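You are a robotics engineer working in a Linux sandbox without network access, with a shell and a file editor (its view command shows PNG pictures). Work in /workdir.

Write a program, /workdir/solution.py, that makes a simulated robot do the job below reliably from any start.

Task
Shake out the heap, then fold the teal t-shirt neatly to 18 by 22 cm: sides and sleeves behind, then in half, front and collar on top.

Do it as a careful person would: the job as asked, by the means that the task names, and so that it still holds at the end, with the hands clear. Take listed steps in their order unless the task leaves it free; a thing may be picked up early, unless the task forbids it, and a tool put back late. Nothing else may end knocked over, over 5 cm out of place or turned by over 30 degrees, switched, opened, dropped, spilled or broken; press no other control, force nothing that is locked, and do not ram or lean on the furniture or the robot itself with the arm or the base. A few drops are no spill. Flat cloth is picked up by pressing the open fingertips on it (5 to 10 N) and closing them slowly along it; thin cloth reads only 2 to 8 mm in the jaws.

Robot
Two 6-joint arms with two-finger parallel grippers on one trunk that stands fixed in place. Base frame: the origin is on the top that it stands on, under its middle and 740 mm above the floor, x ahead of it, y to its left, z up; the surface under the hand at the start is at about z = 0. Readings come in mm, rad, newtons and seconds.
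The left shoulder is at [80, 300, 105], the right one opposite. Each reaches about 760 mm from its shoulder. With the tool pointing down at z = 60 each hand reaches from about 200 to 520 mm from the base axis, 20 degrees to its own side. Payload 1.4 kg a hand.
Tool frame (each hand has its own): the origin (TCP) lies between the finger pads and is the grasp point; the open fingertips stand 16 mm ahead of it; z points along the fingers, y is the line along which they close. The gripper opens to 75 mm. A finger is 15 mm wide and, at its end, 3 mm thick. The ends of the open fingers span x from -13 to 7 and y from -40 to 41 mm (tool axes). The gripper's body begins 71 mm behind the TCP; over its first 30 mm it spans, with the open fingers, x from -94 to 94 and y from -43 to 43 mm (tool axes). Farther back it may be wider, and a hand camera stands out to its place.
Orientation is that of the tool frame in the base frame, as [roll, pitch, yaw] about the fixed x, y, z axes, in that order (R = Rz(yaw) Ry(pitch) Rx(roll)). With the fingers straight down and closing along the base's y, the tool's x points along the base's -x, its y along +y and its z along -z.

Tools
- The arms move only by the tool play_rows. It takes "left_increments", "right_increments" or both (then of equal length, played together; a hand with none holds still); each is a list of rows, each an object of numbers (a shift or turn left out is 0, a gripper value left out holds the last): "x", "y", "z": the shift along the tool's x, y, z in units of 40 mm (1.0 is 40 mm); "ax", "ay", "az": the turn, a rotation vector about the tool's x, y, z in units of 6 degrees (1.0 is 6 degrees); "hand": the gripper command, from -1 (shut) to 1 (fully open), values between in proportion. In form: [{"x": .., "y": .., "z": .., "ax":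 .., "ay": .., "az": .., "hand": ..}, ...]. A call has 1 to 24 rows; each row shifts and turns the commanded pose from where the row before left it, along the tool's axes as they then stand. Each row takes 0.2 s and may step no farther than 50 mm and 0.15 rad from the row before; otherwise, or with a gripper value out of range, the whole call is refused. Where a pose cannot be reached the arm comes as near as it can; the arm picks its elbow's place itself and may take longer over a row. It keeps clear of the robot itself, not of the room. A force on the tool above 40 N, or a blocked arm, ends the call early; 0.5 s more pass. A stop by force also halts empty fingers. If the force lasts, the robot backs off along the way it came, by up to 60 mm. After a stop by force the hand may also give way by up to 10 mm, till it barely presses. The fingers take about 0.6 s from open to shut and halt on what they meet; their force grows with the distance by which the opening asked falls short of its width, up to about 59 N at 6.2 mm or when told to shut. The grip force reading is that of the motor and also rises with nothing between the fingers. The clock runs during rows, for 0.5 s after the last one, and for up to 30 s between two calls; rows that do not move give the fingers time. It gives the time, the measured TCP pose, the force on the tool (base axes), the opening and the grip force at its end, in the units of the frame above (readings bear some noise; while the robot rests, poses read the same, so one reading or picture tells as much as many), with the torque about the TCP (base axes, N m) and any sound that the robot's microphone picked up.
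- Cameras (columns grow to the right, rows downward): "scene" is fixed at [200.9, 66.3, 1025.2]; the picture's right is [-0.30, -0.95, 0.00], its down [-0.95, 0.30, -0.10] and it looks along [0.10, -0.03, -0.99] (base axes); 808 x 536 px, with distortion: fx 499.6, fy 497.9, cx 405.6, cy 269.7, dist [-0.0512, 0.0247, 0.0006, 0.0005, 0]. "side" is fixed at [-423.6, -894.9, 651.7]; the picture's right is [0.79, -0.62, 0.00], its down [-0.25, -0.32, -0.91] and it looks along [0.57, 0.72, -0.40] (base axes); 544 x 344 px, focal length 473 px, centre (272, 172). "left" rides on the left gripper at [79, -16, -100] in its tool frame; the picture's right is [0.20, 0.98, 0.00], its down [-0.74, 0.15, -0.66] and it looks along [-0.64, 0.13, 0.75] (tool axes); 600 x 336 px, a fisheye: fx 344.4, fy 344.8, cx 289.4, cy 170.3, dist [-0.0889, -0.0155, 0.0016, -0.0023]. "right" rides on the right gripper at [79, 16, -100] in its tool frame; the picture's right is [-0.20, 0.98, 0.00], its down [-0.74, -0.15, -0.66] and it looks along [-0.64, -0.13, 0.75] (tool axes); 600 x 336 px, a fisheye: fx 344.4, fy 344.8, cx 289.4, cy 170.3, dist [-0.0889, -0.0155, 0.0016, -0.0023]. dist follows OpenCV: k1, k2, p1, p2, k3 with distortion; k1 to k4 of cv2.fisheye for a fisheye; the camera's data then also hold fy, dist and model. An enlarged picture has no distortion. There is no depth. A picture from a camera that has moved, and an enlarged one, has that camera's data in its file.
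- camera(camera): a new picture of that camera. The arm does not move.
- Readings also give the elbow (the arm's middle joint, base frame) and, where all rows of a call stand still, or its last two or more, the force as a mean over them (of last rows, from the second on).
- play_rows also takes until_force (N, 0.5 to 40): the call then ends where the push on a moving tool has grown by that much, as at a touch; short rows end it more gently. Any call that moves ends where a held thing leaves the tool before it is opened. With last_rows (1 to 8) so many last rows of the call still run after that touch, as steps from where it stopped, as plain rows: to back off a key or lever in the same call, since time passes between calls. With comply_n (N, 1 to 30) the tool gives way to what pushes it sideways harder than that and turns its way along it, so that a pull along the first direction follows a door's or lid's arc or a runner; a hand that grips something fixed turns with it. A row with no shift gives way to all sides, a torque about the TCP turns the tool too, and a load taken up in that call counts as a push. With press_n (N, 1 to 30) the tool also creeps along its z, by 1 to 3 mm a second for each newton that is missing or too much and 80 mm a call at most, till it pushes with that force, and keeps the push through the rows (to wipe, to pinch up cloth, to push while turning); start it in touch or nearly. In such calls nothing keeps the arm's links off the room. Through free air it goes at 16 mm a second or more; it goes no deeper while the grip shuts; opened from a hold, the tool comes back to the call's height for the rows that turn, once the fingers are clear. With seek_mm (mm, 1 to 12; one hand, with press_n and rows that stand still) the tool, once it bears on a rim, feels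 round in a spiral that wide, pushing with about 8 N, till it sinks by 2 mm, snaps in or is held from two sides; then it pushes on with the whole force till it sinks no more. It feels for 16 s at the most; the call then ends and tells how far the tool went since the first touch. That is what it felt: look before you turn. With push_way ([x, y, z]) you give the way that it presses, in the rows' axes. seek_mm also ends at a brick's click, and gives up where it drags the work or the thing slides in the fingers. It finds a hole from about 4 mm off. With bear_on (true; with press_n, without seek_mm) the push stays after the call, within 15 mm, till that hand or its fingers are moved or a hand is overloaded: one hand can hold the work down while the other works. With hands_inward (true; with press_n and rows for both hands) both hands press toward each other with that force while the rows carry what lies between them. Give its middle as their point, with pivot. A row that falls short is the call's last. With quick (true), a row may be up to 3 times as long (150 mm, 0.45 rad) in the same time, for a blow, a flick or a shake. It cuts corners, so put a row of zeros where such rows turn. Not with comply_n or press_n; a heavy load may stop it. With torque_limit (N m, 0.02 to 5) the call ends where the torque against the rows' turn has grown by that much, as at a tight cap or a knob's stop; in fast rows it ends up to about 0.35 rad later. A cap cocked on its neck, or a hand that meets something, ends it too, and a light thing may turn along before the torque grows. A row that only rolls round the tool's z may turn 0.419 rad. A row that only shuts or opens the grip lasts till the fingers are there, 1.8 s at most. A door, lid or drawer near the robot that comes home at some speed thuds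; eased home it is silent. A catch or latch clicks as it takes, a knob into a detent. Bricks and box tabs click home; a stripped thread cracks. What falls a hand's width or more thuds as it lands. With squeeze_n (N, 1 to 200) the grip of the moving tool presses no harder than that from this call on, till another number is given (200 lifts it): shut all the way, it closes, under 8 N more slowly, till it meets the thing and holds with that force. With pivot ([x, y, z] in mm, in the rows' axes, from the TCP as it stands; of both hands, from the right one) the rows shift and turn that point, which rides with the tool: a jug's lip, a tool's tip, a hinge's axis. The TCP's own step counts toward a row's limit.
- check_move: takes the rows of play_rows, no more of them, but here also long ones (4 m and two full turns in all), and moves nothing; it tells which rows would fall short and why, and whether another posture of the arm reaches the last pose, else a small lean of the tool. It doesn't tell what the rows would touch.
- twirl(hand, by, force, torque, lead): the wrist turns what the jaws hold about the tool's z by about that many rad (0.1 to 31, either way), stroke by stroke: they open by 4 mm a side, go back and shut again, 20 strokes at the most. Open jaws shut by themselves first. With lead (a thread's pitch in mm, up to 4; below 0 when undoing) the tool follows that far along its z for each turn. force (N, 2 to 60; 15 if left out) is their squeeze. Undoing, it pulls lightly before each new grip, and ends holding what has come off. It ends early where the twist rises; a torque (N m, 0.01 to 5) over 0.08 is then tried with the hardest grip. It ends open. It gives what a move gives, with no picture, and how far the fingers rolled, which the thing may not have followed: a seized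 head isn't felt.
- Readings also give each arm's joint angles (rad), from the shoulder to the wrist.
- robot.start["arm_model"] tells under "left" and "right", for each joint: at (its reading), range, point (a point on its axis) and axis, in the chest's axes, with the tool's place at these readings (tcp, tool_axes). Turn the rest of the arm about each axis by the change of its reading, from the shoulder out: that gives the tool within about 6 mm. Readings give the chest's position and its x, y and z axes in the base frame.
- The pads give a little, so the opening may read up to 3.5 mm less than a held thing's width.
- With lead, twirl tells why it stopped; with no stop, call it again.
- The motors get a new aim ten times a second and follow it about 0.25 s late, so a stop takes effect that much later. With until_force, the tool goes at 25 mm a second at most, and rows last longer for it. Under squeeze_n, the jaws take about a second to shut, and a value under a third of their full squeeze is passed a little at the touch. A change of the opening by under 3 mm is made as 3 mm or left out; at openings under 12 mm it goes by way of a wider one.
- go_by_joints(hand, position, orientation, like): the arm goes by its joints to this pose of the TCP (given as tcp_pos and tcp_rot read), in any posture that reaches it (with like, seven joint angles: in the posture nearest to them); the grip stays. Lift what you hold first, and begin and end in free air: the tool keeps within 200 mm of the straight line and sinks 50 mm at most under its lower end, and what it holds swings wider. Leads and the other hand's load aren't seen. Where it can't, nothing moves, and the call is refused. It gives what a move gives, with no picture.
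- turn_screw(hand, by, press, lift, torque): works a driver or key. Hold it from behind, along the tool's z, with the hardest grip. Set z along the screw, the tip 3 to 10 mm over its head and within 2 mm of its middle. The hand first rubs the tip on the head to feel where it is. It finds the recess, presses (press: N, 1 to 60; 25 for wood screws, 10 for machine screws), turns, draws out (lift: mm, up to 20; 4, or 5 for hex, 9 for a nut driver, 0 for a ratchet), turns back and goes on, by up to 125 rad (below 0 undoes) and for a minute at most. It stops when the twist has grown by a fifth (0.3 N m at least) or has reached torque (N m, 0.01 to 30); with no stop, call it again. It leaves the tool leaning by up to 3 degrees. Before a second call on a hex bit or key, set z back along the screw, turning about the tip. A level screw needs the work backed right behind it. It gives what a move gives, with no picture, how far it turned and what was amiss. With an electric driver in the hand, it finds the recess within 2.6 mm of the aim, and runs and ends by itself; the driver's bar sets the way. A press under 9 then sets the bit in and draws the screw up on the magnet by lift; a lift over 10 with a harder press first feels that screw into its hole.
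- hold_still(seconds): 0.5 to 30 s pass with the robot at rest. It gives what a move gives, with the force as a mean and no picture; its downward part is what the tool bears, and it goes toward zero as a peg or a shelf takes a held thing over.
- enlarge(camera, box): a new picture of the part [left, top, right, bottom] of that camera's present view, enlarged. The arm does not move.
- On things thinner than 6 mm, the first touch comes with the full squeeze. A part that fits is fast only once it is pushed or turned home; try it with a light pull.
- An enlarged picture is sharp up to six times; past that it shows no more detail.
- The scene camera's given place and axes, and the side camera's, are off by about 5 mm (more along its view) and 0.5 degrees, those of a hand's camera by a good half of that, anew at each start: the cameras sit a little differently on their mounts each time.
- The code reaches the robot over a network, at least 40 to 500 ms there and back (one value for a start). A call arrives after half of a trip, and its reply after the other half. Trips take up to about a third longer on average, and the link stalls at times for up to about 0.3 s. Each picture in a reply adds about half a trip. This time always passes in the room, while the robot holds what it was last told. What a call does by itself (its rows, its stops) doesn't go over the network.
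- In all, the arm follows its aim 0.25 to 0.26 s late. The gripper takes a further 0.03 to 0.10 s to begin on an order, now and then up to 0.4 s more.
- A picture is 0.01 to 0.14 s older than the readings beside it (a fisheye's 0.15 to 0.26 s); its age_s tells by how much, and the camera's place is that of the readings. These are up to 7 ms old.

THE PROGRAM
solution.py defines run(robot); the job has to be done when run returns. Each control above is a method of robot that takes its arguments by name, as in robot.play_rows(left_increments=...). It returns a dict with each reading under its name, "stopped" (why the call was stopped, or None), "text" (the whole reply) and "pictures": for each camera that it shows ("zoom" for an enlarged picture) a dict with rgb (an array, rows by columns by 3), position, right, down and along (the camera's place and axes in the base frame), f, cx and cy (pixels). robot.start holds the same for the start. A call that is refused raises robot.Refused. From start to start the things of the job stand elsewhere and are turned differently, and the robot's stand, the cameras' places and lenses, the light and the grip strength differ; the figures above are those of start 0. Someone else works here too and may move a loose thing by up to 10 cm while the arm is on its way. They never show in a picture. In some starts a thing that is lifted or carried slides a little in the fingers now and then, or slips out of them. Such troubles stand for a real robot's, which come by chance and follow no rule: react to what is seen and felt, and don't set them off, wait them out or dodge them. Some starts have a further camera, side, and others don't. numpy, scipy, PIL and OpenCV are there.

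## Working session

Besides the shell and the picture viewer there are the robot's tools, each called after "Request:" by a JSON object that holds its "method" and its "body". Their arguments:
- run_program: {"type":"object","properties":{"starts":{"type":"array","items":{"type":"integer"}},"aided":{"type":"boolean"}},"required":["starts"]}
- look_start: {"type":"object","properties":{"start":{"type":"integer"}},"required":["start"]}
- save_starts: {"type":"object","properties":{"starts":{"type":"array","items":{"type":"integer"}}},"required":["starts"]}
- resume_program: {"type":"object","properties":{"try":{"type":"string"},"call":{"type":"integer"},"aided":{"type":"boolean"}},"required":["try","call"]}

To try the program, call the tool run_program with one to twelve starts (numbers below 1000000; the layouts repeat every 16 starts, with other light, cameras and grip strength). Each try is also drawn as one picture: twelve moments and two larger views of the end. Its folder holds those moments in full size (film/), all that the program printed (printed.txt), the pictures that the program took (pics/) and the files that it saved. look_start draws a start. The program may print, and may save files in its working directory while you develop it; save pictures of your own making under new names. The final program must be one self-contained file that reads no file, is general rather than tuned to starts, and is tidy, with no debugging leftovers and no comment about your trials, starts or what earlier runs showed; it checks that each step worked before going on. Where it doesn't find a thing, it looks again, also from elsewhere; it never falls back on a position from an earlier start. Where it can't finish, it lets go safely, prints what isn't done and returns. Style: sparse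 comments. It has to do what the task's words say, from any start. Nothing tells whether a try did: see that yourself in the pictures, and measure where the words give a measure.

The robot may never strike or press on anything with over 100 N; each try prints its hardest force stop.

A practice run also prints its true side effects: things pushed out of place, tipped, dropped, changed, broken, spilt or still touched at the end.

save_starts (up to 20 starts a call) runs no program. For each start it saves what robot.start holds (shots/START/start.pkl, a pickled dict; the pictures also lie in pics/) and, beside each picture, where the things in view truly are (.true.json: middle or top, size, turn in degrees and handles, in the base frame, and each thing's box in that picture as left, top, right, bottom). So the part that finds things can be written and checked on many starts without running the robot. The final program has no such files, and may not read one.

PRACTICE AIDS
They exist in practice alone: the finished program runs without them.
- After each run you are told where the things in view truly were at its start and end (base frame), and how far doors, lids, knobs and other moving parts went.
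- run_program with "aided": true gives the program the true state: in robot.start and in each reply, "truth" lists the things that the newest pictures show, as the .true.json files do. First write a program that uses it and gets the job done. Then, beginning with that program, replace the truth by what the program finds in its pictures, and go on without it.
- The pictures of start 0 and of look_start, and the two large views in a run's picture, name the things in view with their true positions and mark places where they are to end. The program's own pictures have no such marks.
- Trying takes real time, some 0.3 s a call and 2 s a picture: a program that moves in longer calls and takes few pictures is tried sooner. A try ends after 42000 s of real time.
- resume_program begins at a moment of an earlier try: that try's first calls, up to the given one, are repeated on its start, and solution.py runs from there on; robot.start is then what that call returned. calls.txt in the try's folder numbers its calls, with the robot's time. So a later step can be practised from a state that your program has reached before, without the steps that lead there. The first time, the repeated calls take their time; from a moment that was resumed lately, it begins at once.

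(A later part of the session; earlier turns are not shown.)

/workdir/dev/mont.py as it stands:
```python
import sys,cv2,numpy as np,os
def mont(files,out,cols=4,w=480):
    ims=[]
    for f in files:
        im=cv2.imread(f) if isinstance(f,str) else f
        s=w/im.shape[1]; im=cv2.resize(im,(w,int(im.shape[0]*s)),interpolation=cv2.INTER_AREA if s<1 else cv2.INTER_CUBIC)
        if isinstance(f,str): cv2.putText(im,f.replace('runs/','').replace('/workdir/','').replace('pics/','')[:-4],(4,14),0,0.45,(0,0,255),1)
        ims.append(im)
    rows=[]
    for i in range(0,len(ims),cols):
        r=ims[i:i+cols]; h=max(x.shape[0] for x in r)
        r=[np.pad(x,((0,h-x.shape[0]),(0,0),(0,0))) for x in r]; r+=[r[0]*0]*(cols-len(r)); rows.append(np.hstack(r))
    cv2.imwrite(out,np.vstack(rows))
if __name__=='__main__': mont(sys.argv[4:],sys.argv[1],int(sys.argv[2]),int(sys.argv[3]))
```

```bash
cd /workdir; cat runs/027_start3/log.txt | cut -c1-220; cat runs/027_start13/printed.txt
```

```text
began 04:17:18 /workdir/runs/027_start3 {'high': 64, 'extra': (40, 16), 'short': 6, 'beside': 0}
#1 [1.7|3] survey l [293 412 164] e[ 3  2 -1] F[2 0 1] o74.9 f0 t0 | r [ 293 -410  166] e[3 0 1] F[-1  2 -1] o74.9 f0 t-0
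#2    v01_take_hold area 25814 print 0 open 0.19 top 97.0 [[152, -131, 2], [171, -74, 1], [165, -13, 1], [218, -159, 1], [200, -87, 61]]
    pinch left [178.55 -11.4 ] closing -34 fingers [-0. -0. -1.]
#3 [5.5|13] grasp l [177  -8  86] e[-1  3  1] F[-1  4 -2] o50.2 f0 t-0
#5 [7.5|43] grasp l [178 -14   5] e[-1 -2 12] F[ 0  0 10] o50.2 f0 t0
#6 [10.1|125] grasp l [172  -9   4] e[-7  2 11] F[-1 -1  8] o4.6 f51 t-1
#7 [15.1|260] take_tail l [ 262 -198  533] e[ 2  2 -7] F[-1  2 -3] o4.3 f51 t-0
#8 [18.5|354] take_tail l [282 310  99] e[2 0 4] F[ 1 -1  1] o4.3 f51 t0
#9    v02_take_tail area 57528 print 0 open 0.39 top 138.0 [[212, -99, 2], [279, 107, 2], [292, 309, 97], [307, 9, 3], [342, 253, 12]]
    pinch right [214.77 -74.34] closing 170 fingers [ 0.  0. -1.]
#10 [21.5|440] grasp r [211 -78  87] e[-3 -3  2] F[ 0 -1  0] o39.9 f0 t0
#11 [23.1|486] grasp r [215 -71   4] e[-1  3 11] F[0 2 8] o39.9 f0 t-0
#12 [29.2|671] grasp r [215 -72   4] e[ 0  3 11] F[-1  1  8] o4.0 f13 t0
#13 [32.1|760] spread l [245 206 471] e[ 0 -2  1] F[ 1  1 -1] o4.3 f51 t0 | r [ 249 -205  472] e[4 3 2] F[0 1 2] o4.0 f14 t0
#14 [33.4|795] spread l [248 220 469] e[ 3 -3 -1] F[ 0 -2 -2] o4.3 f51 t-0 | r [ 248 -219  473] e[3 5 3] F[0 1 2] o4.0 f14 t0
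#15 [34.5|825] spread l [246 232 470] e[ 1 -8  0] F[-1 -4  1] o4.3 f51 t-0 | r [ 248 -231  473] e[3 8 3] F[-1  4  3] o4.0 f14 t1
#16 [39.1|953] spread l [466 219  59] e[-4 -2 -1] F[-2 -1 -2] o4.3 f51 t-0 | r [ 464 -220   58] e[-6  2 -2] F[-2  0 -2] o4.0 f13 t0
#17    v03_spread area 45578 print 59 open 0.29 top 111.0 [[433, -220, 56], [374, -22, 7], [475, 214, 62], [363, -24, 1], [489, 167, 2]]
fit 0.69636 221.42010519165686
#18 [42.0|1038] regrip r [ 399 -299  163] e[-1  1 -7] F[1 0 0] o60.1 f0 t-0
#19    v04_regrip area 41576 print 0 open 0.3 top 111.0 [[449, -231, 2], [375, -22, 7], [475, 214, 62], [363, -24, 1], [491, 172, 2]]
    pinch right [368.39 -29.55] closing 110 fingers [ 0.  0. -1.]
#20 [44.3|1098] grasp r [369 -30  87] e[0 0 2] F[-4 -4 -3] o30.0 f0 t0
#21 [45.9|1141] grasp r [371 -26   5] e[ 3  3 12] F[0 1 7] o30.0 f0 t1
#22 [51.9|1326] grasp r [371 -28   5] e[ 3  2 12] F[1 1 5] o3.0 f13 t0
#23 [54.8|1406] spread l [245 141 465] e[ 0 -2 -5] F[ 1  1 -2] o4.3 f52 t-0 | r [ 246 -143  469] e[ 1  0 -1] F[-1  0 -4] o3.0 f12 t0
#24 [55.9|1434] spread l [243 157 465] e[-2 -2 -5] F[-1 -1  1] o4.3 f51 t-0 | r [ 245 -158  468] e[ 0  1 -2] F[0 1 1] o3.0 f12 t0
#25 [56.9|1460] spread l [246 167 465] e[ 1 -8 -5] F[-2 -4 -2] o4.3 f51 t-0 | r [ 246 -169  469] e[ 1  6 -1] F[-1  3  0] o3.0 f12 t0
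#26 [58.0|1492] spread l [248 178 467] e[  3 -14  -3] F[ 0 -4 -4] o4.3 f51 t-1 | r [ 246 -179  470] e[ 1 13  0] F[-1  6 -3] o3.3 f13 t1
#27 [62.5|1629] spread l [468 165  59] e[-2 -4 -1] F[-2  0 -1] o4.3 f51 t-0 | r [ 465 -166   61] e[-5  3  1] F[-4 -1 -2] o3.0 f12 t0
#28    v05_spread area 41745 print 87 open 0.28 top 105.0 [[320, -197, 8], [470, -161, 66], [477, 158, 62], [458, -165, 57], [450, 84, 20]]
fit 0.65168536 168.40381080171696
#29 [66.1|1739] let_go r [ 289 -410  161] e[-1  0 -4] F[-2  0 -2] o74.6 f0 t-0
#30 [70.7|1859] take_tail l [ 266 -197  536] e[ 6  3 -4] F[ 0  0 -2] o4.0 f51 t-0
#31 [74.1|1939] take_tail l [283 310  97] e[3 0 2] F[1 0 1] o4.0 f51 t0
#32    v06_take_tail area 64677 print 0 open 0.44 top 130.0 [[236, -103, 2], [291, 97, 4], [293, 308, 93], [316, -15, 3], [329, 241, 3]]
    pinch right [238.45 -89.14] closing 173 fingers [ 0.  0. -1.]
#33 [77.0|2002] grasp r [235 -93  86] e[-3 -3  1] F[-2 -3 -2] o39.6 f0 t0
#34 [78.7|2037] grasp r [240 -87   4] e[ 1  3 11] F[-1  1  8] o39.3 f0 t-0
#35 [81.0|2095] grasp r [244 -88   4] e[ 5  2 11] F[0 1 5] o3.3 f51 t-1
#36 [84.2|2169] spread l [247 213 471] e[2 0 1] F[ 2  1 -2] o4.0 f51 t-0 | r [ 247 -208  469] e[ 2  5 -1] F[-1  1  1] o3.3 f51 t-0
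#37 [85.6|2200] spread l [247 227 470] e[ 2 -2  0] F[ 0 -1  2] o4.0 f51 t-0 | r [ 247 -222  470] e[2 7 0] F[0 0 0] o3.3 f51 t0
#38 [86.9|2225] spread l [247 236 468] e[ 2 -9 -2] F[1 1 0] o4.0 f51 t-1 | r [ 246 -234  469] e[ 1 11 -1] F[-1  3  1] o3.3 f50 t1
#39 [91.6|2335] spread l [465 221  57] e[-5 -4 -3] F[-3  0 -1] o4.0 f51 t-0 | r [ 465 -221   59] e[-5  4 -1] F[-2  0  0] o3.3 f51 t1
#40    v07_spread area 47406 print 0 open 0.31 top 100.0 [[443, -223, 59], [376, -32, 10], [474, 215, 56], [356, -42, 1], [494, 166, 6]]
fit 0.7385056 225.1951492121997
#41 [94.5|2411] regrip r [ 399 -301  164] e[-1 -1 -6] F[-2  1 -2] o60.1 f0 t0
#42    v08_regrip area 47686 print 0 open 0.33 top 101.0 [[495, -235, 15], [376, -32, 10], [475, 215, 56], [356, -42, 1], [492, 167, 7]]
    pinch right [399.37  57.32] closing -117 fingers [ 0.11 -0.05 -0.99]
#43 [98.5|2512] grasp r [400  54  89] e[ 0 -3  4] F[-4 -6 -2] o30.4 f0 t-3
#44 [100.2|2553] grasp r [401  61   7] e[ 4  2 14] F[0 3 5] o30.4 f0 t-1
#45 [106.2|2708] grasp r [403  60   6] e[ 5  1 18] F[-1 -2  4] o1.7 f1 t-1
#46 [110.2|2808] spread l [246  99 468] e[ 1  0 -2] F[ 1  1 -2] o4.0 f51 t-0 | r [243 -98 468] e[-2  1 -2] F[0 0 2] o0.0 f39 t0
setback: the right hand holds no cloth
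#47 [113.2|2862] let_go r [ 291 -411  172] e[ 1 -1  7] F[0 0 0] o74.9 f0 t-0
#48 [117.3|2944] take_tail l [ 259 -199  542] e[-1  1  2] F[ 0  2 -2] o4.0 f50 t-0
#49 [120.7|3008] take_tail l [282 311 100] e[2 1 5] F[1 0 1] o4.0 f51 t0
#50    v09_take_tail area 56197 print 0 open 0.39 top 128.0 [[238, -117, 7], [245, 79, 10], [288, 309, 88], [269, 13, 1], [351, 253, 2]]
    pinch right [ 252.6  -101.28] closing -171 fingers [-0.  0. -1.]
#51 [124.1|3080] grasp r [ 250 -105   86] e[-2 -4  1] F[-2 -3 -2] o39.9 f0 t0
#52 [125.7|3117] grasp r [253 -99   4] e[ 2  1 11] F[0 0 8] o39.9 f0 t-0
#53 [128.3|3185] grasp r [257 -99   4] e[ 5  1 11] F[0 0 7] o3.3 f51 t-2
#54 [131.5|3254] spread l [245 211 465] e[ 0 -4 -5] F[1 0 0] o4.0 f52 t-0 | r [ 249 -214  469] e[ 4  1 -1] F[ 1  0 -2] o3.0 f51 t0
#55 [132.9|3279] spread l [244 225 469] e[-1 -6 -1] F[0 0 2] o4.0 f51 t-1 | r [ 247 -226  471] e[2 5 1] F[0 2 1] o3.0 f51 t0
#56 [134.3|3304] spread l [245 235 470] e[  0 -12   0] F[ 2 -2  1] o4.0 f51 t-2 | r [ 246 -234  470] e[ 1 13  0] F[0 4 0] o3.0 f51 t1
#57 [138.9|3390] spread l [465 219  60] e[-5 -5  0] F[-3 -1  0] o4.0 f51 t-1 | r [ 466 -218   62] e[-4  7  2] F[-3  0 -1] o3.0 f50 t1
#58    v10_spread area 52584 print 134 open 0.32 top 99.0 [[450, -217, 56], [392, -59, 8], [470, 214, 53], [351, -56, 1], [477, 165, 2]]
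fit 0.7240411 224.62845634206263
#59 [142.0|3451] regrip r [ 401 -298  166] e[ 1  2 -4] F[-2  0 -1] o60.4 f0 t0
#60    v11_regrip area 51012 print 0 open 0.36 top 99.0 [[462, -220, 2], [397, -56, 9], [470, 214, 53], [352, -56, 1], [473, 171, 2]]
    pinch right [356.27 -59.38] closing 124 fingers [ 0.  0. -1.]
#61 [144.1|3492] grasp r [355 -59  87] e[-1  0  2] F[-4 -1 -2] o30.4 f0 t0
#62 [145.6|3519] grasp r [359 -57   4] e[ 2  3 11] F[-1  1  7] o30.4 f0 t0
#63 [151.6|3631] grasp r [360 -58   4] e[ 3  2 11] F[0 1 6] o2.6 f21 t-0
Traceback (most recent call last):
  File "solution.py", line 1125, in run
    try: experiment(Job(Spy(robot)))
         ~~~~~~~~~~^^^^^^^^^^^^^^^^^
  File "solution.py", line 1130, in experiment
    job.shake_out()
    ~~~~~~~~~~~~~^^
  File "solution.py", line 743, in shake_out
    self.spread()
    ~~~~~~~~~~~^^
  File "solution.py", line 825, in spread
    arms.move(*self.lift(245, half, 470), holding=SIDES)
    ~~~~~~~~~^^^^^^^^^^^^^^^^^^^^^^^^^^^^^^^^^^^^^^^^^^^
  File "solution.py", line 1063, in move
    if self.state['clock'] > LIMIT[0]: raise Timeout()
                                       ^^^^^^^^^^^^^^^
<run_path>.Timeout
```

```bash
cd /workdir; python3 dev/top.py /tmp/a.png 4 runs/027_start{13,15,10,5}/v*_fold_in_half.pkl 2>&1 | tail -3; ls runs/027_start{13,15,10,5}/v*.pkl | grep -E "fold|check|strip"; python3 dev/top.py /tmp/a.png 4 runs/027_start13/v{09,10,11,14}*.pkl $(ls runs/027_start15/v*.pkl | grep -E "fold_side|take_strip|check")
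```

```text
runs/027_start10/v13_fold_side.pkl
runs/027_start10/v14_fold_side.pkl
runs/027_start10/v15_fold_in_half.pkl
runs/027_start10/v16_take_strip.pkl
runs/027_start10/v17_fold_in_half.pkl
runs/027_start10/v18_check_packet.pkl
runs/027_start13/v09_fold_side.pkl
runs/027_start13/v10_fold_side.pkl
runs/027_start13/v11_fold_in_half.pkl
runs/027_start13/v12_take_strip.pkl
runs/027_start13/v13_fold_in_half.pkl
runs/027_start13/v14_check_packet.pkl
runs/027_start15/v09_fold_side.pkl
runs/027_start15/v10_fold_side.pkl
runs/027_start15/v11_fold_in_half.pkl
runs/027_start15/v12_take_strip.pkl
runs/027_start15/v13_fold_in_half.pkl
runs/027_start15/v14_check_packet.pkl
runs/027_start5/v13_fold_side.pkl
runs/027_start5/v14_fold_side.pkl
runs/027_start5/v15_fold_in_half.pkl
runs/027_start5/v16_take_strip.pkl
runs/027_start5/v17_fold_in_half.pkl
runs/027_start5/v18_check_packet.pkl
```

View /tmp/a.png

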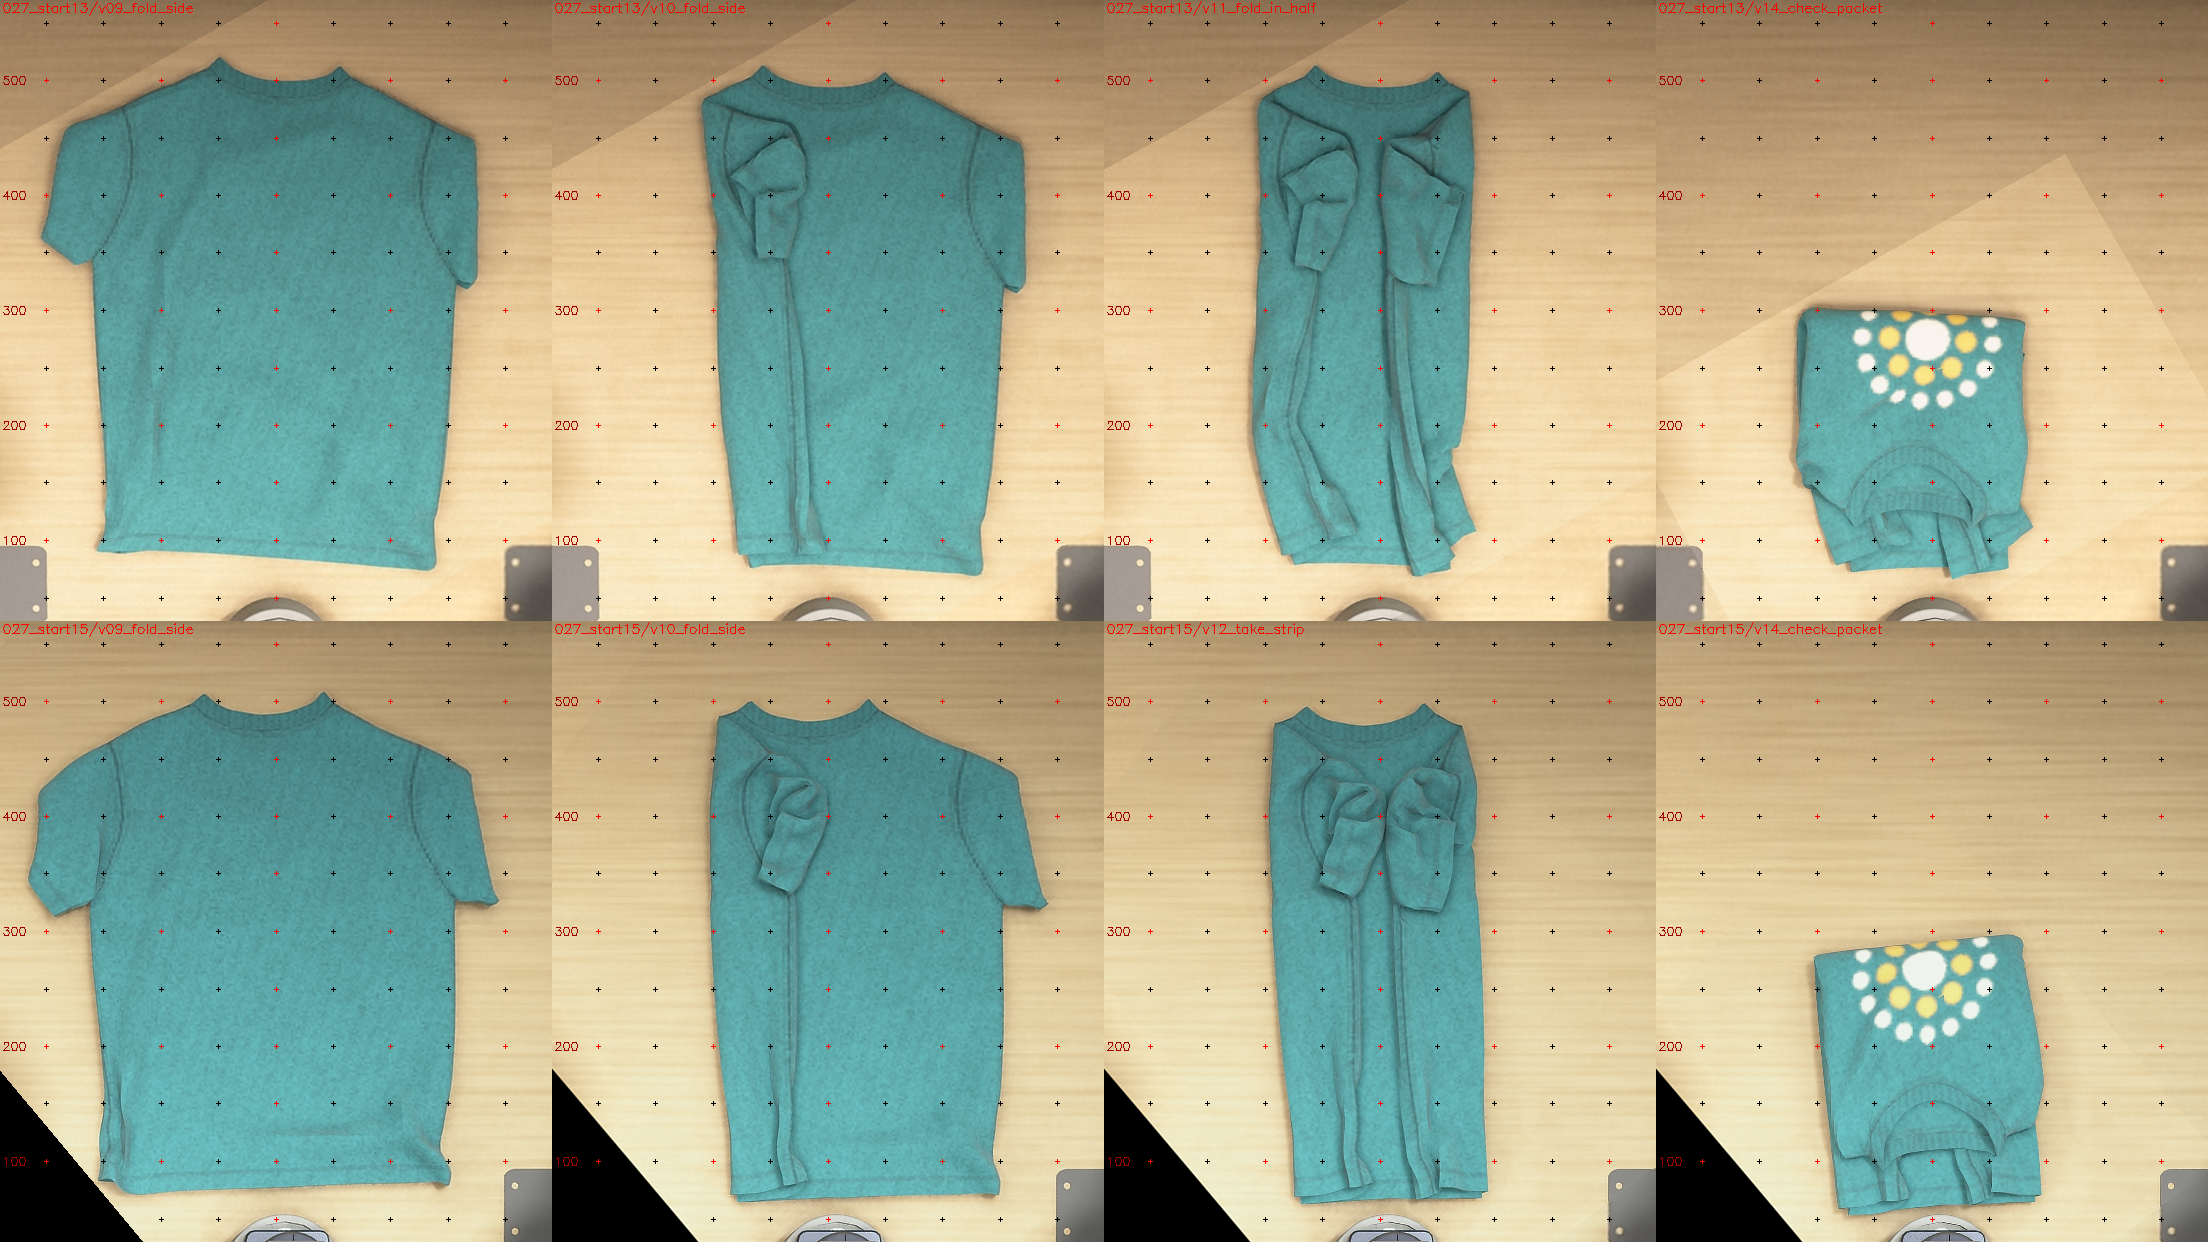

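```bash
cd /workdir; for d in runs/021_* runs/026_* runs/027_*; do echo -n "$(basename $d): "; grep -E "^#[0-9]+ +v[0-9]+_(spread|take_tail|take_hold|lay_by_hem)|^fit|setback" $d/log.txt | awk '/^fit/{printf "(%.2f,%d) ",$2,$3; next} /setback/{printf "!! "; next} {sub(/v[0-9]+_/,"",$2); printf "%s:%d ",substr($2,1,1) substr($2,6,1),$4/1000}'; echo; done; python3 dev/mont.py /tmp/a.png 5 420 $(ls runs/027_start{13,15,10,5,19,3}/v*_regrip.jpg) $(ls runs/026_start{4,7,8,11}/v*_regrip.jpg)
```

```text
021_start0: th:25 tt:48 sd:45 sd:35 tt:55 sd:74 th:81 ly:111 ly:131 
021_start1: th:28 tt:59 sd:57 sd:73 th:75 ly:107 ly:131 
021_start12: th:26 tt:56 sd:69 sd:78 th:82 ly:111 ly:133 
021_start14: th:26 tt:53 sd:54 sd:65 th:68 tt:36 sd:58 sd:68 th:70 ly:107 ly:132 !! 
021_start2: th:26 tt:44 sd:56 !! tt:42 sd:57 !! tt:41 sd:55 !! tt:48 sd:58 !! tt:46 sd:58 !! tt:47 !! tt:48 !! tt:50 sd:63 !! 
021_start5: th:25 tt:58 sd:46 sd:35 tt:47 sd:48 sd:54 sd:47 tt:42 tt:35 sd:75 sd:76 th:80 
021_start6: th:25 tt:43 tt:57 sd:44 tt:47 sd:48 sd:70 th:81 ly:114 ly:132 
021_start9: th:26 tt:43 sd:57 sd:65 th:70 ly:114 ly:131 !! !! !! 
026_start10: th:27 tt:47 sd:50 (0.75,218) sd:37 (0.54,161) tt:43 sd:49 (0.76,227) sd:37 (0.53,166) tt:41 tt:48 sd:57 (0.81,222) sd:46 (0.52,169) 
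026_start11: th:26 !! th:48 tt:58 sd:45 (0.72,211) sd:74 (0.97,201) th:78 ly:112 ly:135 
026_start13: th:25 tt:48 sd:46 (0.70,226) sd:68 (0.92,201) th:72 ly:111 ly:132 
026_start2: th:26 tt:41 sd:54 (0.79,240) sd:36 (0.60,155) tt:48 sd:60 (0.84,231) sd:69 (0.98,201) th:51 tt:46 !! tt:62 !! tt:63 !! tt:59 
026_start3: th:25 tt:54 sd:47 (0.73,224) sd:34 (0.53,159) tt:50 sd:49 (0.73,212) sd:37 (0.48,166) tt:44 tt:58 sd:51 (0.78,221) sd:71 (0.89,188) th:70 
026_start4: th:26 tt:51 sd:52 (0.81,226) sd:67 (0.99,186) th:69 ly:107 ly:132 
026_start7: th:25 tt:51 sd:48 (0.69,213) sd:65 (0.95,187) th:69 ly:104 ly:130 
026_start8: th:26 tt:50 sd:55 (0.72,212) sd:72 (0.96,197) th:75 ly:111 ly:133 
027_start10: th:27 tt:58 sd:49 (0.75,223) sd:39 (0.41,107) tt:47 sd:54 (0.75,225) sd:66 (0.94,184) th:68 ly:106 ly:133 
027_start13: th:25 tt:50 sd:54 (0.72,228) sd:68 (0.95,199) th:71 ly:110 ly:129 
027_start15: th:28 tt:52 sd:59 (0.72,226) sd:69 (0.87,199) th:68 ly:104 ly:133 
027_start18: th:25 tt:40 sd:46 (0.75,231) sd:66 (0.99,206) th:71 ly:94 ly:106 !! th:106 !! th:108 !! th:106 tt:44 
027_start19: th:27 tt:52 sd:58 (0.64,230) sd:48 (0.45,121) sd:44 (0.69,220) tt:51 sd:54 (0.68,231) sd:78 (0.96,224) th:76 
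027_start2: th:26 tt:43 sd:55 (0.74,239) !! tt:44 sd:61 (0.72,229) sd:69 (0.93,153) th:74 ly:88 ly:105 th:105 !! th:105 !! th:105 
027_start3: th:25 tt:57 sd:45 (0.70,221) sd:41 (0.65,168) tt:64 sd:47 (0.74,225) !! tt:56 sd:52 (0.72,224) 
027_start5: th:25 tt:51 sd:44 (0.64,237) tt:49 sd:40 (0.61,229) tt:52 sd:71 (0.76,228) sd:76 (0.96,226) th:82 ly:112 ly:135 
```

View /tmp/a.png

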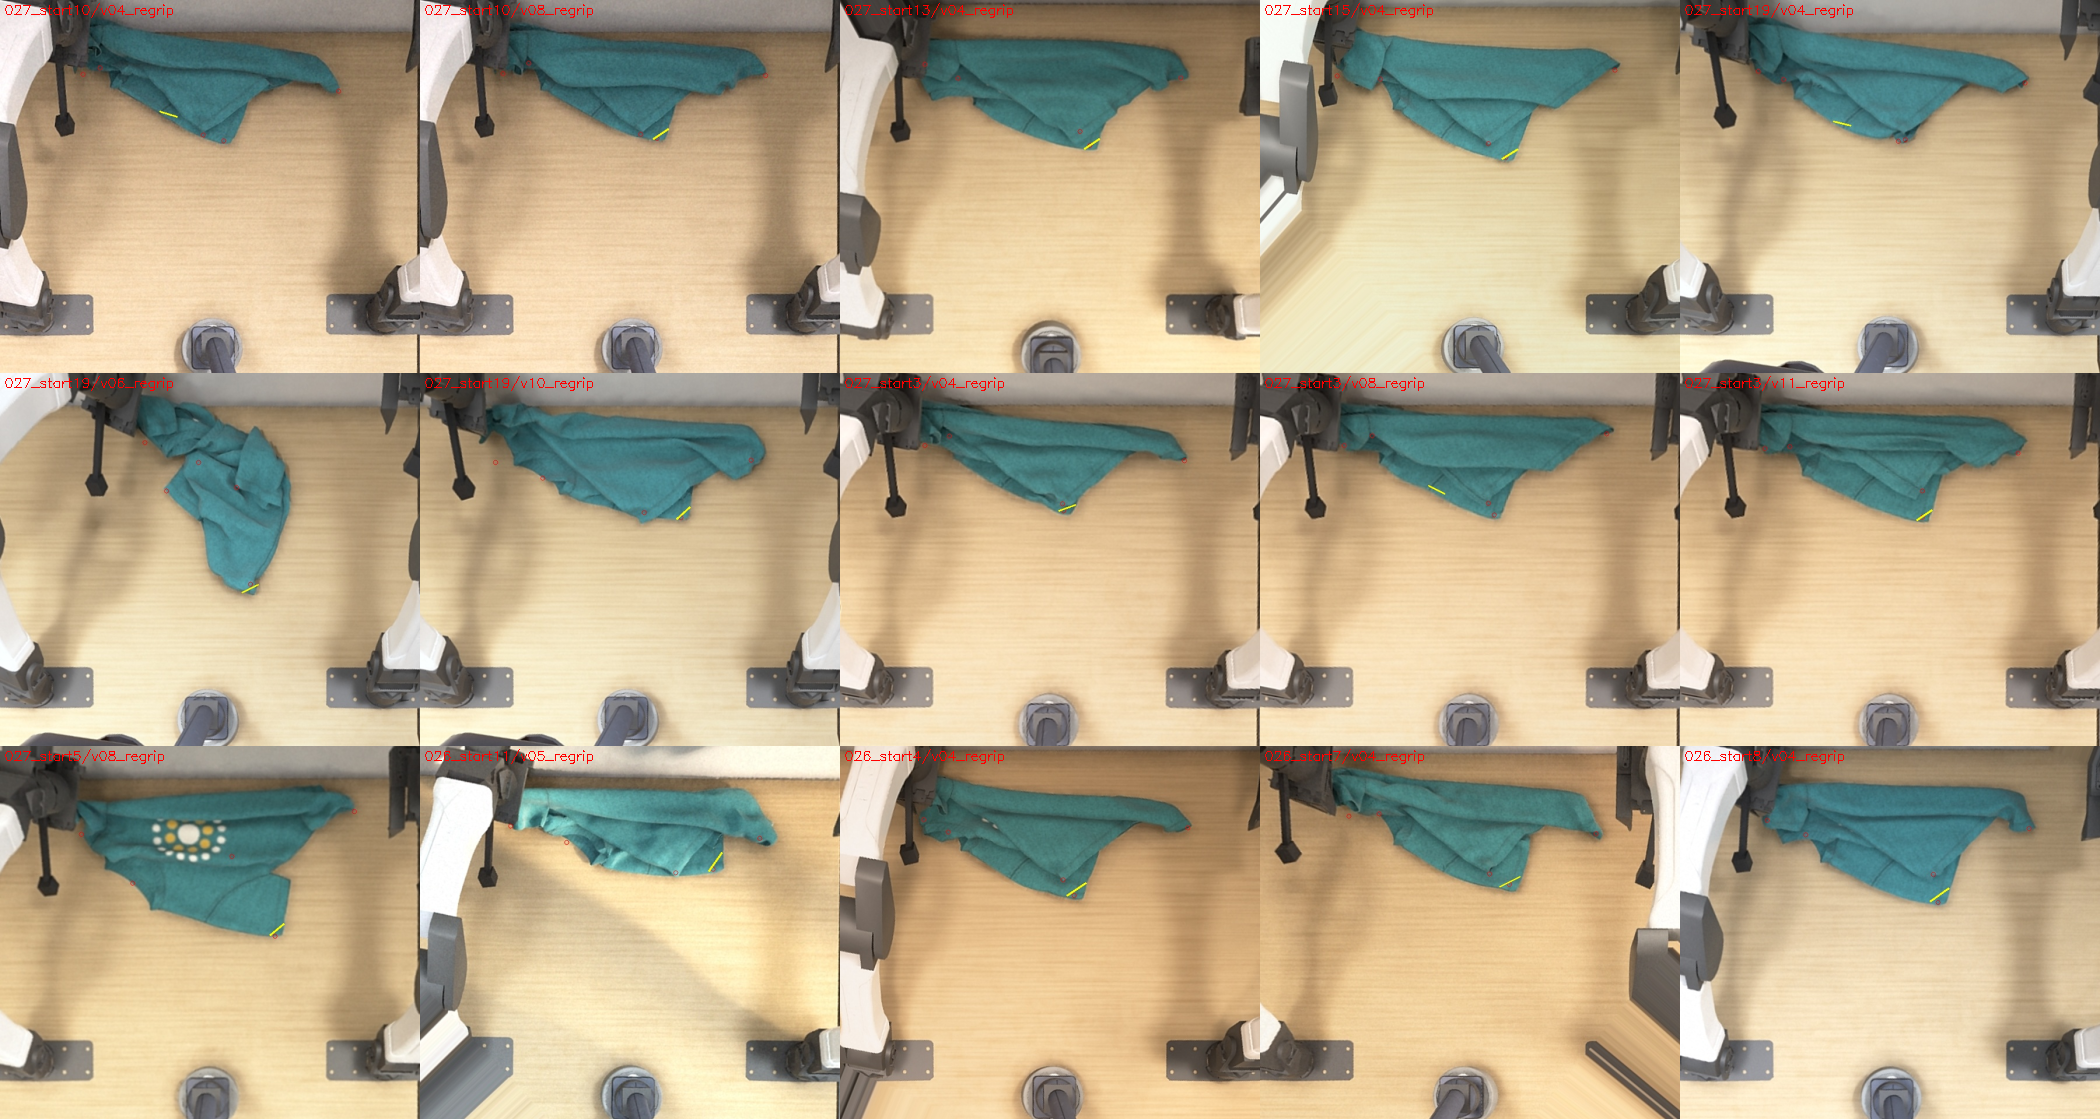

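```bash
cd /workdir; ls runs/027_start18/v*.jpg runs/027_start2/v*.jpg; python3 dev/mont.py /tmp/a.png 4 500 $(ls runs/027_start18/v0[5-8]*.jpg) $(ls runs/027_start2/v*.jpg | sed -n 8,11p); sed -n '/v05_spread/,$p' runs/027_start18/log.txt | cut -c1-230 | head -50
```

```text
runs/027_start18/v01_take_hold.jpg
runs/027_start18/v02_take_tail.jpg
runs/027_start18/v03_spread.jpg
runs/027_start18/v04_regrip.jpg
runs/027_start18/v05_spread.jpg
runs/027_start18/v06_take_hold.jpg
runs/027_start18/v07_lay_by_hem.jpg
runs/027_start18/v08_lay_by_hem.jpg
runs/027_start18/v09_take_hold.jpg
runs/027_start18/v10_take_hold.jpg
runs/027_start18/v11_take_hold.jpg
runs/027_start18/v12_take_tail.jpg
runs/027_start2/v01_take_hold.jpg
runs/027_start2/v02_take_tail.jpg
runs/027_start2/v03_spread.jpg
runs/027_start2/v04_regrip.jpg
runs/027_start2/v05_take_tail.jpg
runs/027_start2/v06_spread.jpg
runs/027_start2/v07_regrip.jpg
runs/027_start2/v08_spread.jpg
runs/027_start2/v09_take_hold.jpg
runs/027_start2/v10_lay_by_hem.jpg
runs/027_start2/v11_lay_by_hem.jpg
runs/027_start2/v12_take_hold.jpg
runs/027_start2/v13_take_hold.jpg
runs/027_start2/v14_take_hold.jpg
#30    v05_spread area 66039 print 159 open 0.49 top 94.0 [[214, -159, 6], [207, 160, 1], [345, 200, 50], [341, -201, 30], [297, 52, 19]]
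fit 0.9944185 206.50059499663493
#31 [58.9|1345] let_go l [290 412 160] e[ 0  2 -5] F[ 2 -1  0] o75.0 f0 t0 | r [ 290 -408  160] e[ 0  2 -5] F[ 1  0 -2] o74.8 f0 t-0
#32    v06_take_hold area 71803 print 212 open 0.56 top 55.0 [[215, -159, 6], [207, 160, 1], [375, 214, 1], [352, -191, 1], [297, 52, 6]]
    pinch left [170.13 144.87] closing 45 fingers [ 0. -0. -1.]
    pinch right [ 185.   -136.11] closing 135 fingers [ 0.  0. -1.]
#33 [61.6|1353] grasp l [171 147  87] e[1 2 2] F[0 1 0] o40.0 f0 t-1 | r [ 183 -136   87] e[-2  0  2] F[-1 -2 -1] o39.8 f0 t0
#35 [63.6|1372] grasp l [171 140   5] e[ 2 -4 12] F[ 2  1 13] o39.9 f0 t-1 | r [ 187 -132    3] e[ 1  5 10] F[ 0  0 11] o39.8 f0 t1
#36 [69.6|1545] grasp l [168 137   6] e[-1 -7 13] F[ 1 -1 13] o3.2 f20 t-2 | r [ 183 -130    3] e[-3  7 10] F[0 2 9] o2.2 f59 t2
#37 [73.8|1646] lay_by_hem l [325 141 491] e[-5  1  1] F[ 0  1 -3] o3.0 f18 t-0 | r [ 332 -138  491] e[2 2 1] F[-1 -1 -3] o2.0 f59 t-0
#39 [80.7|1792] lay_by_hem l [ 88 130   8] e[  4 -10  10] F[ 1 -2 12] o2.9 f18 t-1 | r [  85 -130    7] e[ 1 10  9] F[ 1  1 10] o1.7 f59 t1
#40    v07_lay_by_hem area 94183 print 0 open 0.79 top 29.0 [[112, -163, 1], [133, 150, 1], [299, 210, 1], [331, -191, 2], [424, 21, -24]]
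#41 [84.9|1871] lay_by_hem l [288 409 165] e[-2 -1  0] F[-1 -1 -2] o74.9 f0 t0 | r [ 290 -412  165] e[ 0 -2  0] F[ 0 -2  0] o74.8 f0 t-0
#42    v08_lay_by_hem area 106039 print 0 open 0.8 top 29.0 [[102, -162, 2], [134, 147, 1], [299, 210, 1], [332, -191, 2], [421, 21, -26]]
setback: the shirt's edge is not to be seen
#44 [87.5|1880] let_go l [288 409 165] e[-2 -1  0] F[-1  0 -2] o74.9 f0 t0 | r [ 289 -410  165] e[-1  0  0] F[ 0  0 -1] o74.8 f0 t-0
#45    v09_take_hold area 106007 print 0 open 0.8 top 29.0 [[102, -162, 2], [134, 147, 1], [299, 210, 1], [332, -191, 2], [421, 21, -26]]
    pinch left [ 97.56 136.57] closing 59 fingers [-0.31  0.18 -0.93]
    pinch right [  94.56 -140.61] closing 135 fingers [ 0.  0. -1.]
    ? room left 3 [161.7  227.71 111.67] -0.0
    ? room right 3 [ 159.7  -230.41  111.67] -0.03
#46 [90.5|1888] grasp l [ 99 139  85] e[1 3 0] F[-1  3 -1] o39.9 f0 t0 | r [  92 -137   85] e[-3  4  0] F[-1  0  0] o39.6 f0 t0
#48 [92.5|1905] grasp l [ 95 134   7] e[-1 -3 14] F[ 3 -1 11] o39.8 f0 t-1 | r [  97 -136    5] e[-1  5 12] F[ 2  0 14] o39.6 f0 t1
#49 [94.9|1962] grasp l [ 88 131   7] e[-8 -5 14] F[ 1 -2  8] o4.0 f59 t-2 | r [  90 -132    5] e[-8  9 12] F[ 0  3 13] o0.0 f45 t3
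#50 [96.7|2006] grasp r [ 103 -133    4] e[ 1  4 11] F[ 2 -1 13] o39.8 f0 t-4
#51 [98.0|2042] grasp r [ 102 -134    2] e[0 4 9] F[-1  2 10] o0.0 f45 t-4
#52 [99.8|2088] grasp r [ 108 -131    4] e[ 3  4 11] F[ 1 -1 10] o39.9 f0 t5
#53 [101.2|2126] grasp r [ 100 -126    5] e[-6  8 12] F[ 1  2 12] o0.0 f46 t8
#54 [102.4|2157] grasp r [ 103 -135   30] e[-3 -1 -3] F[ 0  0 -1] o0.0 f46 t5
    ? room left 5 [160.51 227.42 128.33] -0.01
   ! ['left hand out of reach, approached as far as the arm can: row 6 (row 6: joint 4 at its end (1 is at the shoulder); short by 21.0 mm and 0.105 rad)']
#55 [104.8|2198] let_go l [154 204 124] e[0 0 0] F[ 1 -1  0] o74.9 f0 t-4 | r [ 167 -225  126] e[ 0  1 -2] F[-1  0 -2] o74.8 f0 t4
setback: a move ended early: left hand out of reach, approached as far as the arm can: row 6
#56 [107.0|2203] let_go l [283 411 163] e[-7  1 -2] F[-2 -2 -3] o74.9 f0 t0 | r [ 290 -410  163] e[ 0  0 -2] F[-3  0 -2] o74.8 f0 t0
#57    v10_take_hold area 108054 print 0 open 0.8 top 29.0 [[106, -157, 2], [111, 141, 2], [285, 212, 1], [331, -191, 2], [423, 27, -18]]
    pinch left [ 82.08 132.99] closing 47 fingers [ 0.26 -0.24 -0.93]
    pinch right [  90.7  -135.45] closing 138 fingers [ 0.  0. -1.]
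    ? room left 3 [151.38 225.33 111.67] -0.07
    ? room right 3 [ 157.13 -226.96  111.67] -0.03
#58 [109.9|2212] grasp l [ 80 141  87] e[-2  8  2] F[1 0 2] o39.9 f0 t-1 | r [  90 -130   85] e[-1  5  0] F[ 0  0 -1] o39.8 f0 t0
   ! ["left hand out of reach, approached as far as the arm can: row 4 (row 4: the arm would meet the robot's body; short by 7.0 mm and 0.0 rad)"]
#60 [112.0|2231] grasp l [ 78 135  11] e[0 0 0] F[-1  2 12] o39.8 f0 t-1 | r [  94 -131    4] e[ 1  4 11] F[ 2  0 12] o39.6 f0 t0
   ! ["left hand out of reach, approached as far as the arm can: row 1 (row 1: the arm would meet the robot's body; short by 8.0 mm and 0.0 rad)"]
#61 [113.0|2254] grasp l [ 78 135  11] e[0 0 0] F[-1  3 13] o39.8 f0 t-1 | r [  94 -132    4] e[ 2  4 11] F[ 1  0 12] o39.6 f0 t0
#62 [114.8|2295] grasp l [ 85 137   7] e[-2  8 14] F[-6  7 38] o39.6 f0 t-3 | r [  97 -128    6] e[ 1  4 13] F[ 1  0 14] o39.8 f0 t-4
   ! ['stopped in row 2 (left hand): the force on the tool passed its limit at 44 N (the readings are from after the stop); the commanded pose is now the measured one']
#63 [116.0|2327] grasp l [ 90 146  10] e[0 0 0] F[-2  2  8] o10.4 f2 t-2 | r [  92 -129    6] e[0 0 0] F[1 2 1] o0.0 f45 t-3
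    ? room left 0 [ 90.49 145.69  10.24] -0.03
    ? room left 5 [156.99 233.8  128.33] -0.08
    ? room right 5 [ 158.04 -222.74  128.33] -0.0
```

View /tmp/a.png

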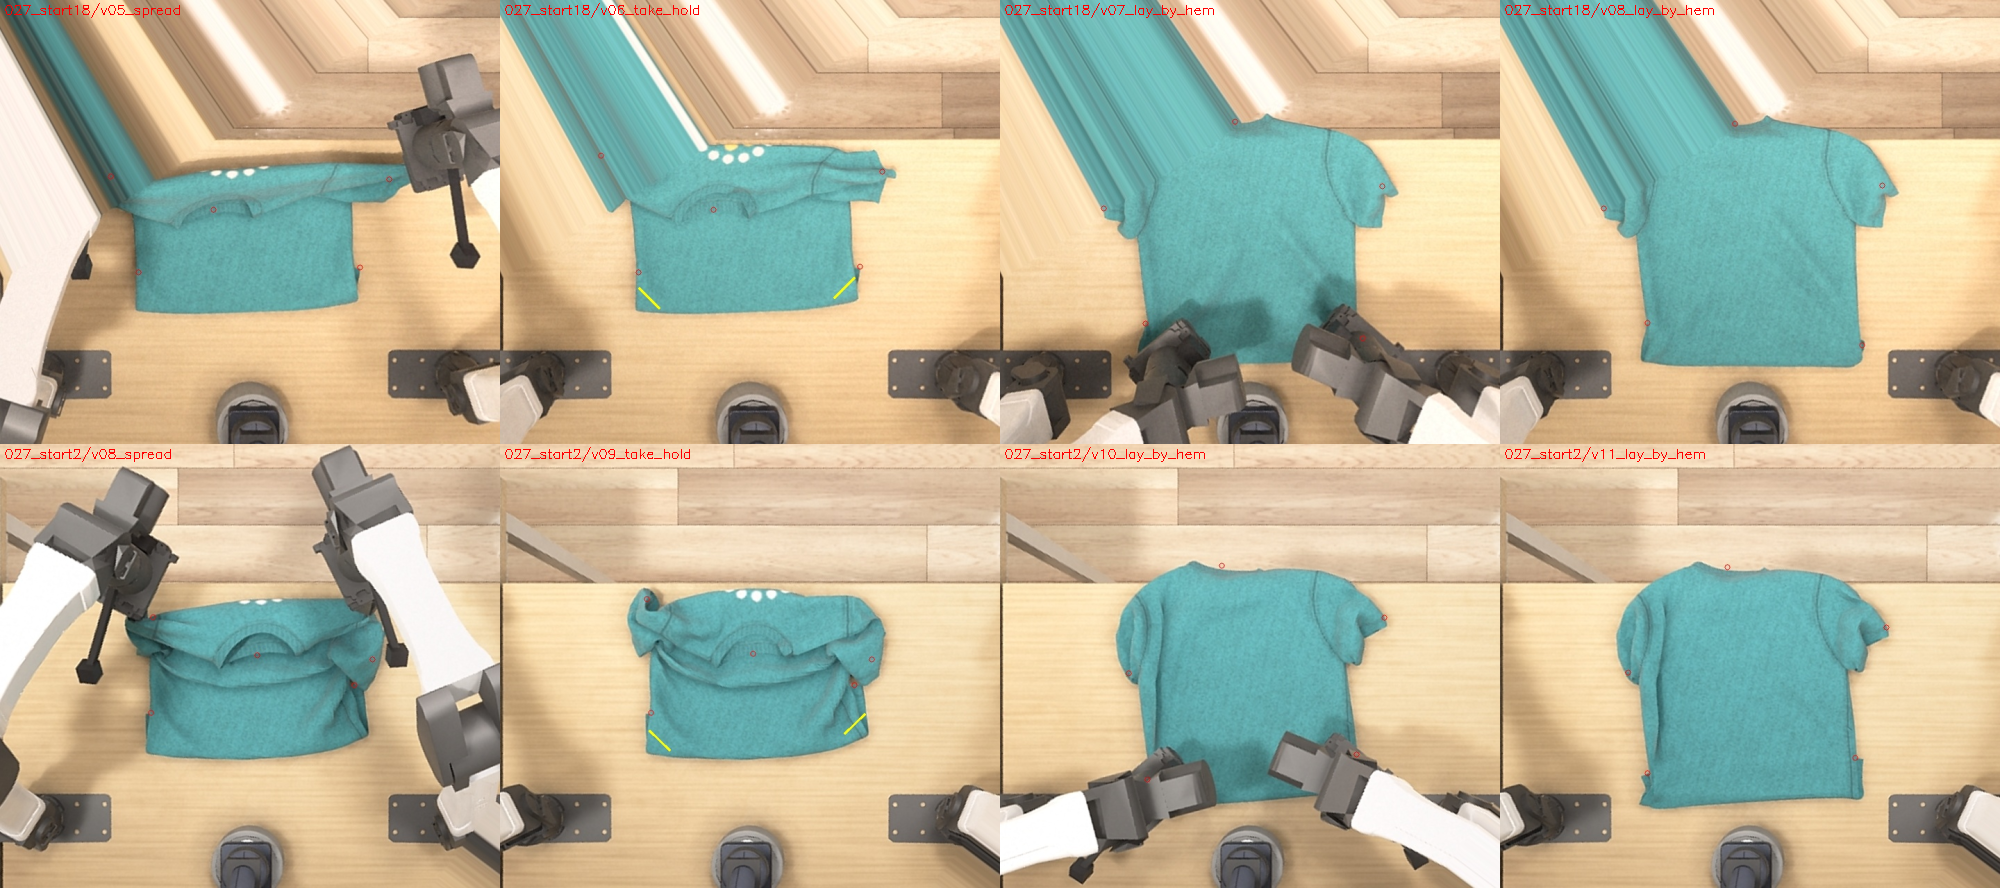

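Request:
{"method": "save_starts", "body": {"starts": [32,33,34,35,36,37,38,39,40,41,42,43,44,45,46,47,50,66,82,98]}}

```text
shots/32: start.pkl, pics/000_scene.true.json, pics/000_right.true.json, pics/000_left.true.json, pics/000_side.true.json
shots/33: start.pkl, pics/000_scene.true.json, pics/000_right.true.json, pics/000_left.true.json, pics/000_side.true.json
shots/34: start.pkl, pics/000_scene.true.json, pics/000_right.true.json, pics/000_left.true.json, pics/000_side.true.json
shots/35: start.pkl, pics/000_scene.true.json, pics/000_right.true.json, pics/000_left.true.json, pics/000_side.true.json
shots/36: start.pkl, pics/000_scene.true.json, pics/000_right.true.json, pics/000_left.true.json, pics/000_side.true.json
shots/37: start.pkl, pics/000_scene.true.json, pics/000_right.true.json, pics/000_left.true.json, pics/000_side.true.json
shots/38: start.pkl, pics/000_scene.true.json, pics/000_right.true.json, pics/000_left.true.json, pics/000_side.true.json
shots/39: start.pkl, pics/000_scene.true.json, pics/000_right.true.json, pics/000_left.true.json, pics/000_side.true.json
shots/40: start.pkl, pics/000_scene.true.json, pics/000_right.true.json, pics/000_left.true.json, pics/000_side.true.json
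shots/41: start.pkl, pics/000_scene.true.json, pics/000_right.true.json, pics/000_left.true.json, pics/000_side.true.json
shots/42: start.pkl, pics/000_scene.true.json, pics/000_right.true.json, pics/000_left.true.json, pics/000_side.true.json
shots/43: start.pkl, pics/000_scene.true.json, pics/000_right.true.json, pics/000_left.true.json, pics/000_side.true.json
shots/44: start.pkl, pics/000_scene.true.json, pics/000_right.true.json, pics/000_left.true.json, pics/000_side.true.json
shots/45: start.pkl, pics/000_scene.true.json, pics/000_right.true.json, pics/000_left.true.json, pics/000_side.true.json
shots/46: start.pkl, pics/000_scene.true.json, pics/000_right.true.json, pics/000_left.true.json, pics/000_side.true.json
shots/47: start.pkl, pics/000_scene.true.json, pics/000_right.true.json, pics/000_left.true.json, pics/000_side.true.json
shots/50: start.pkl, pics/000_scene.true.json, pics/000_right.true.json, pics/000_left.true.json, pics/000_side.true.json
shots/66: start.pkl, pics/000_scene.true.json, pics/000_right.true.json, pics/000_left.true.json, pics/000_side.true.json
shots/82: start.pkl, pics/000_scene.true.json, pics/000_right.true.json, pics/000_left.true.json, pics/000_side.true.json
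shots/98: start.pkl, pics/000_scene.true.json, pics/000_right.true.json, pics/000_left.true.json, pics/000_side.true.json
```

```bash
cd /workdir; ls shots | tr '\n' ' '
```

```text
0 1 10 11 12 13 14 15 2 3 32 33 34 35 36 37 38 39 4 40 41 42 43 44 45 46 47 5 50 6 66 7 8 82 9 98 
```

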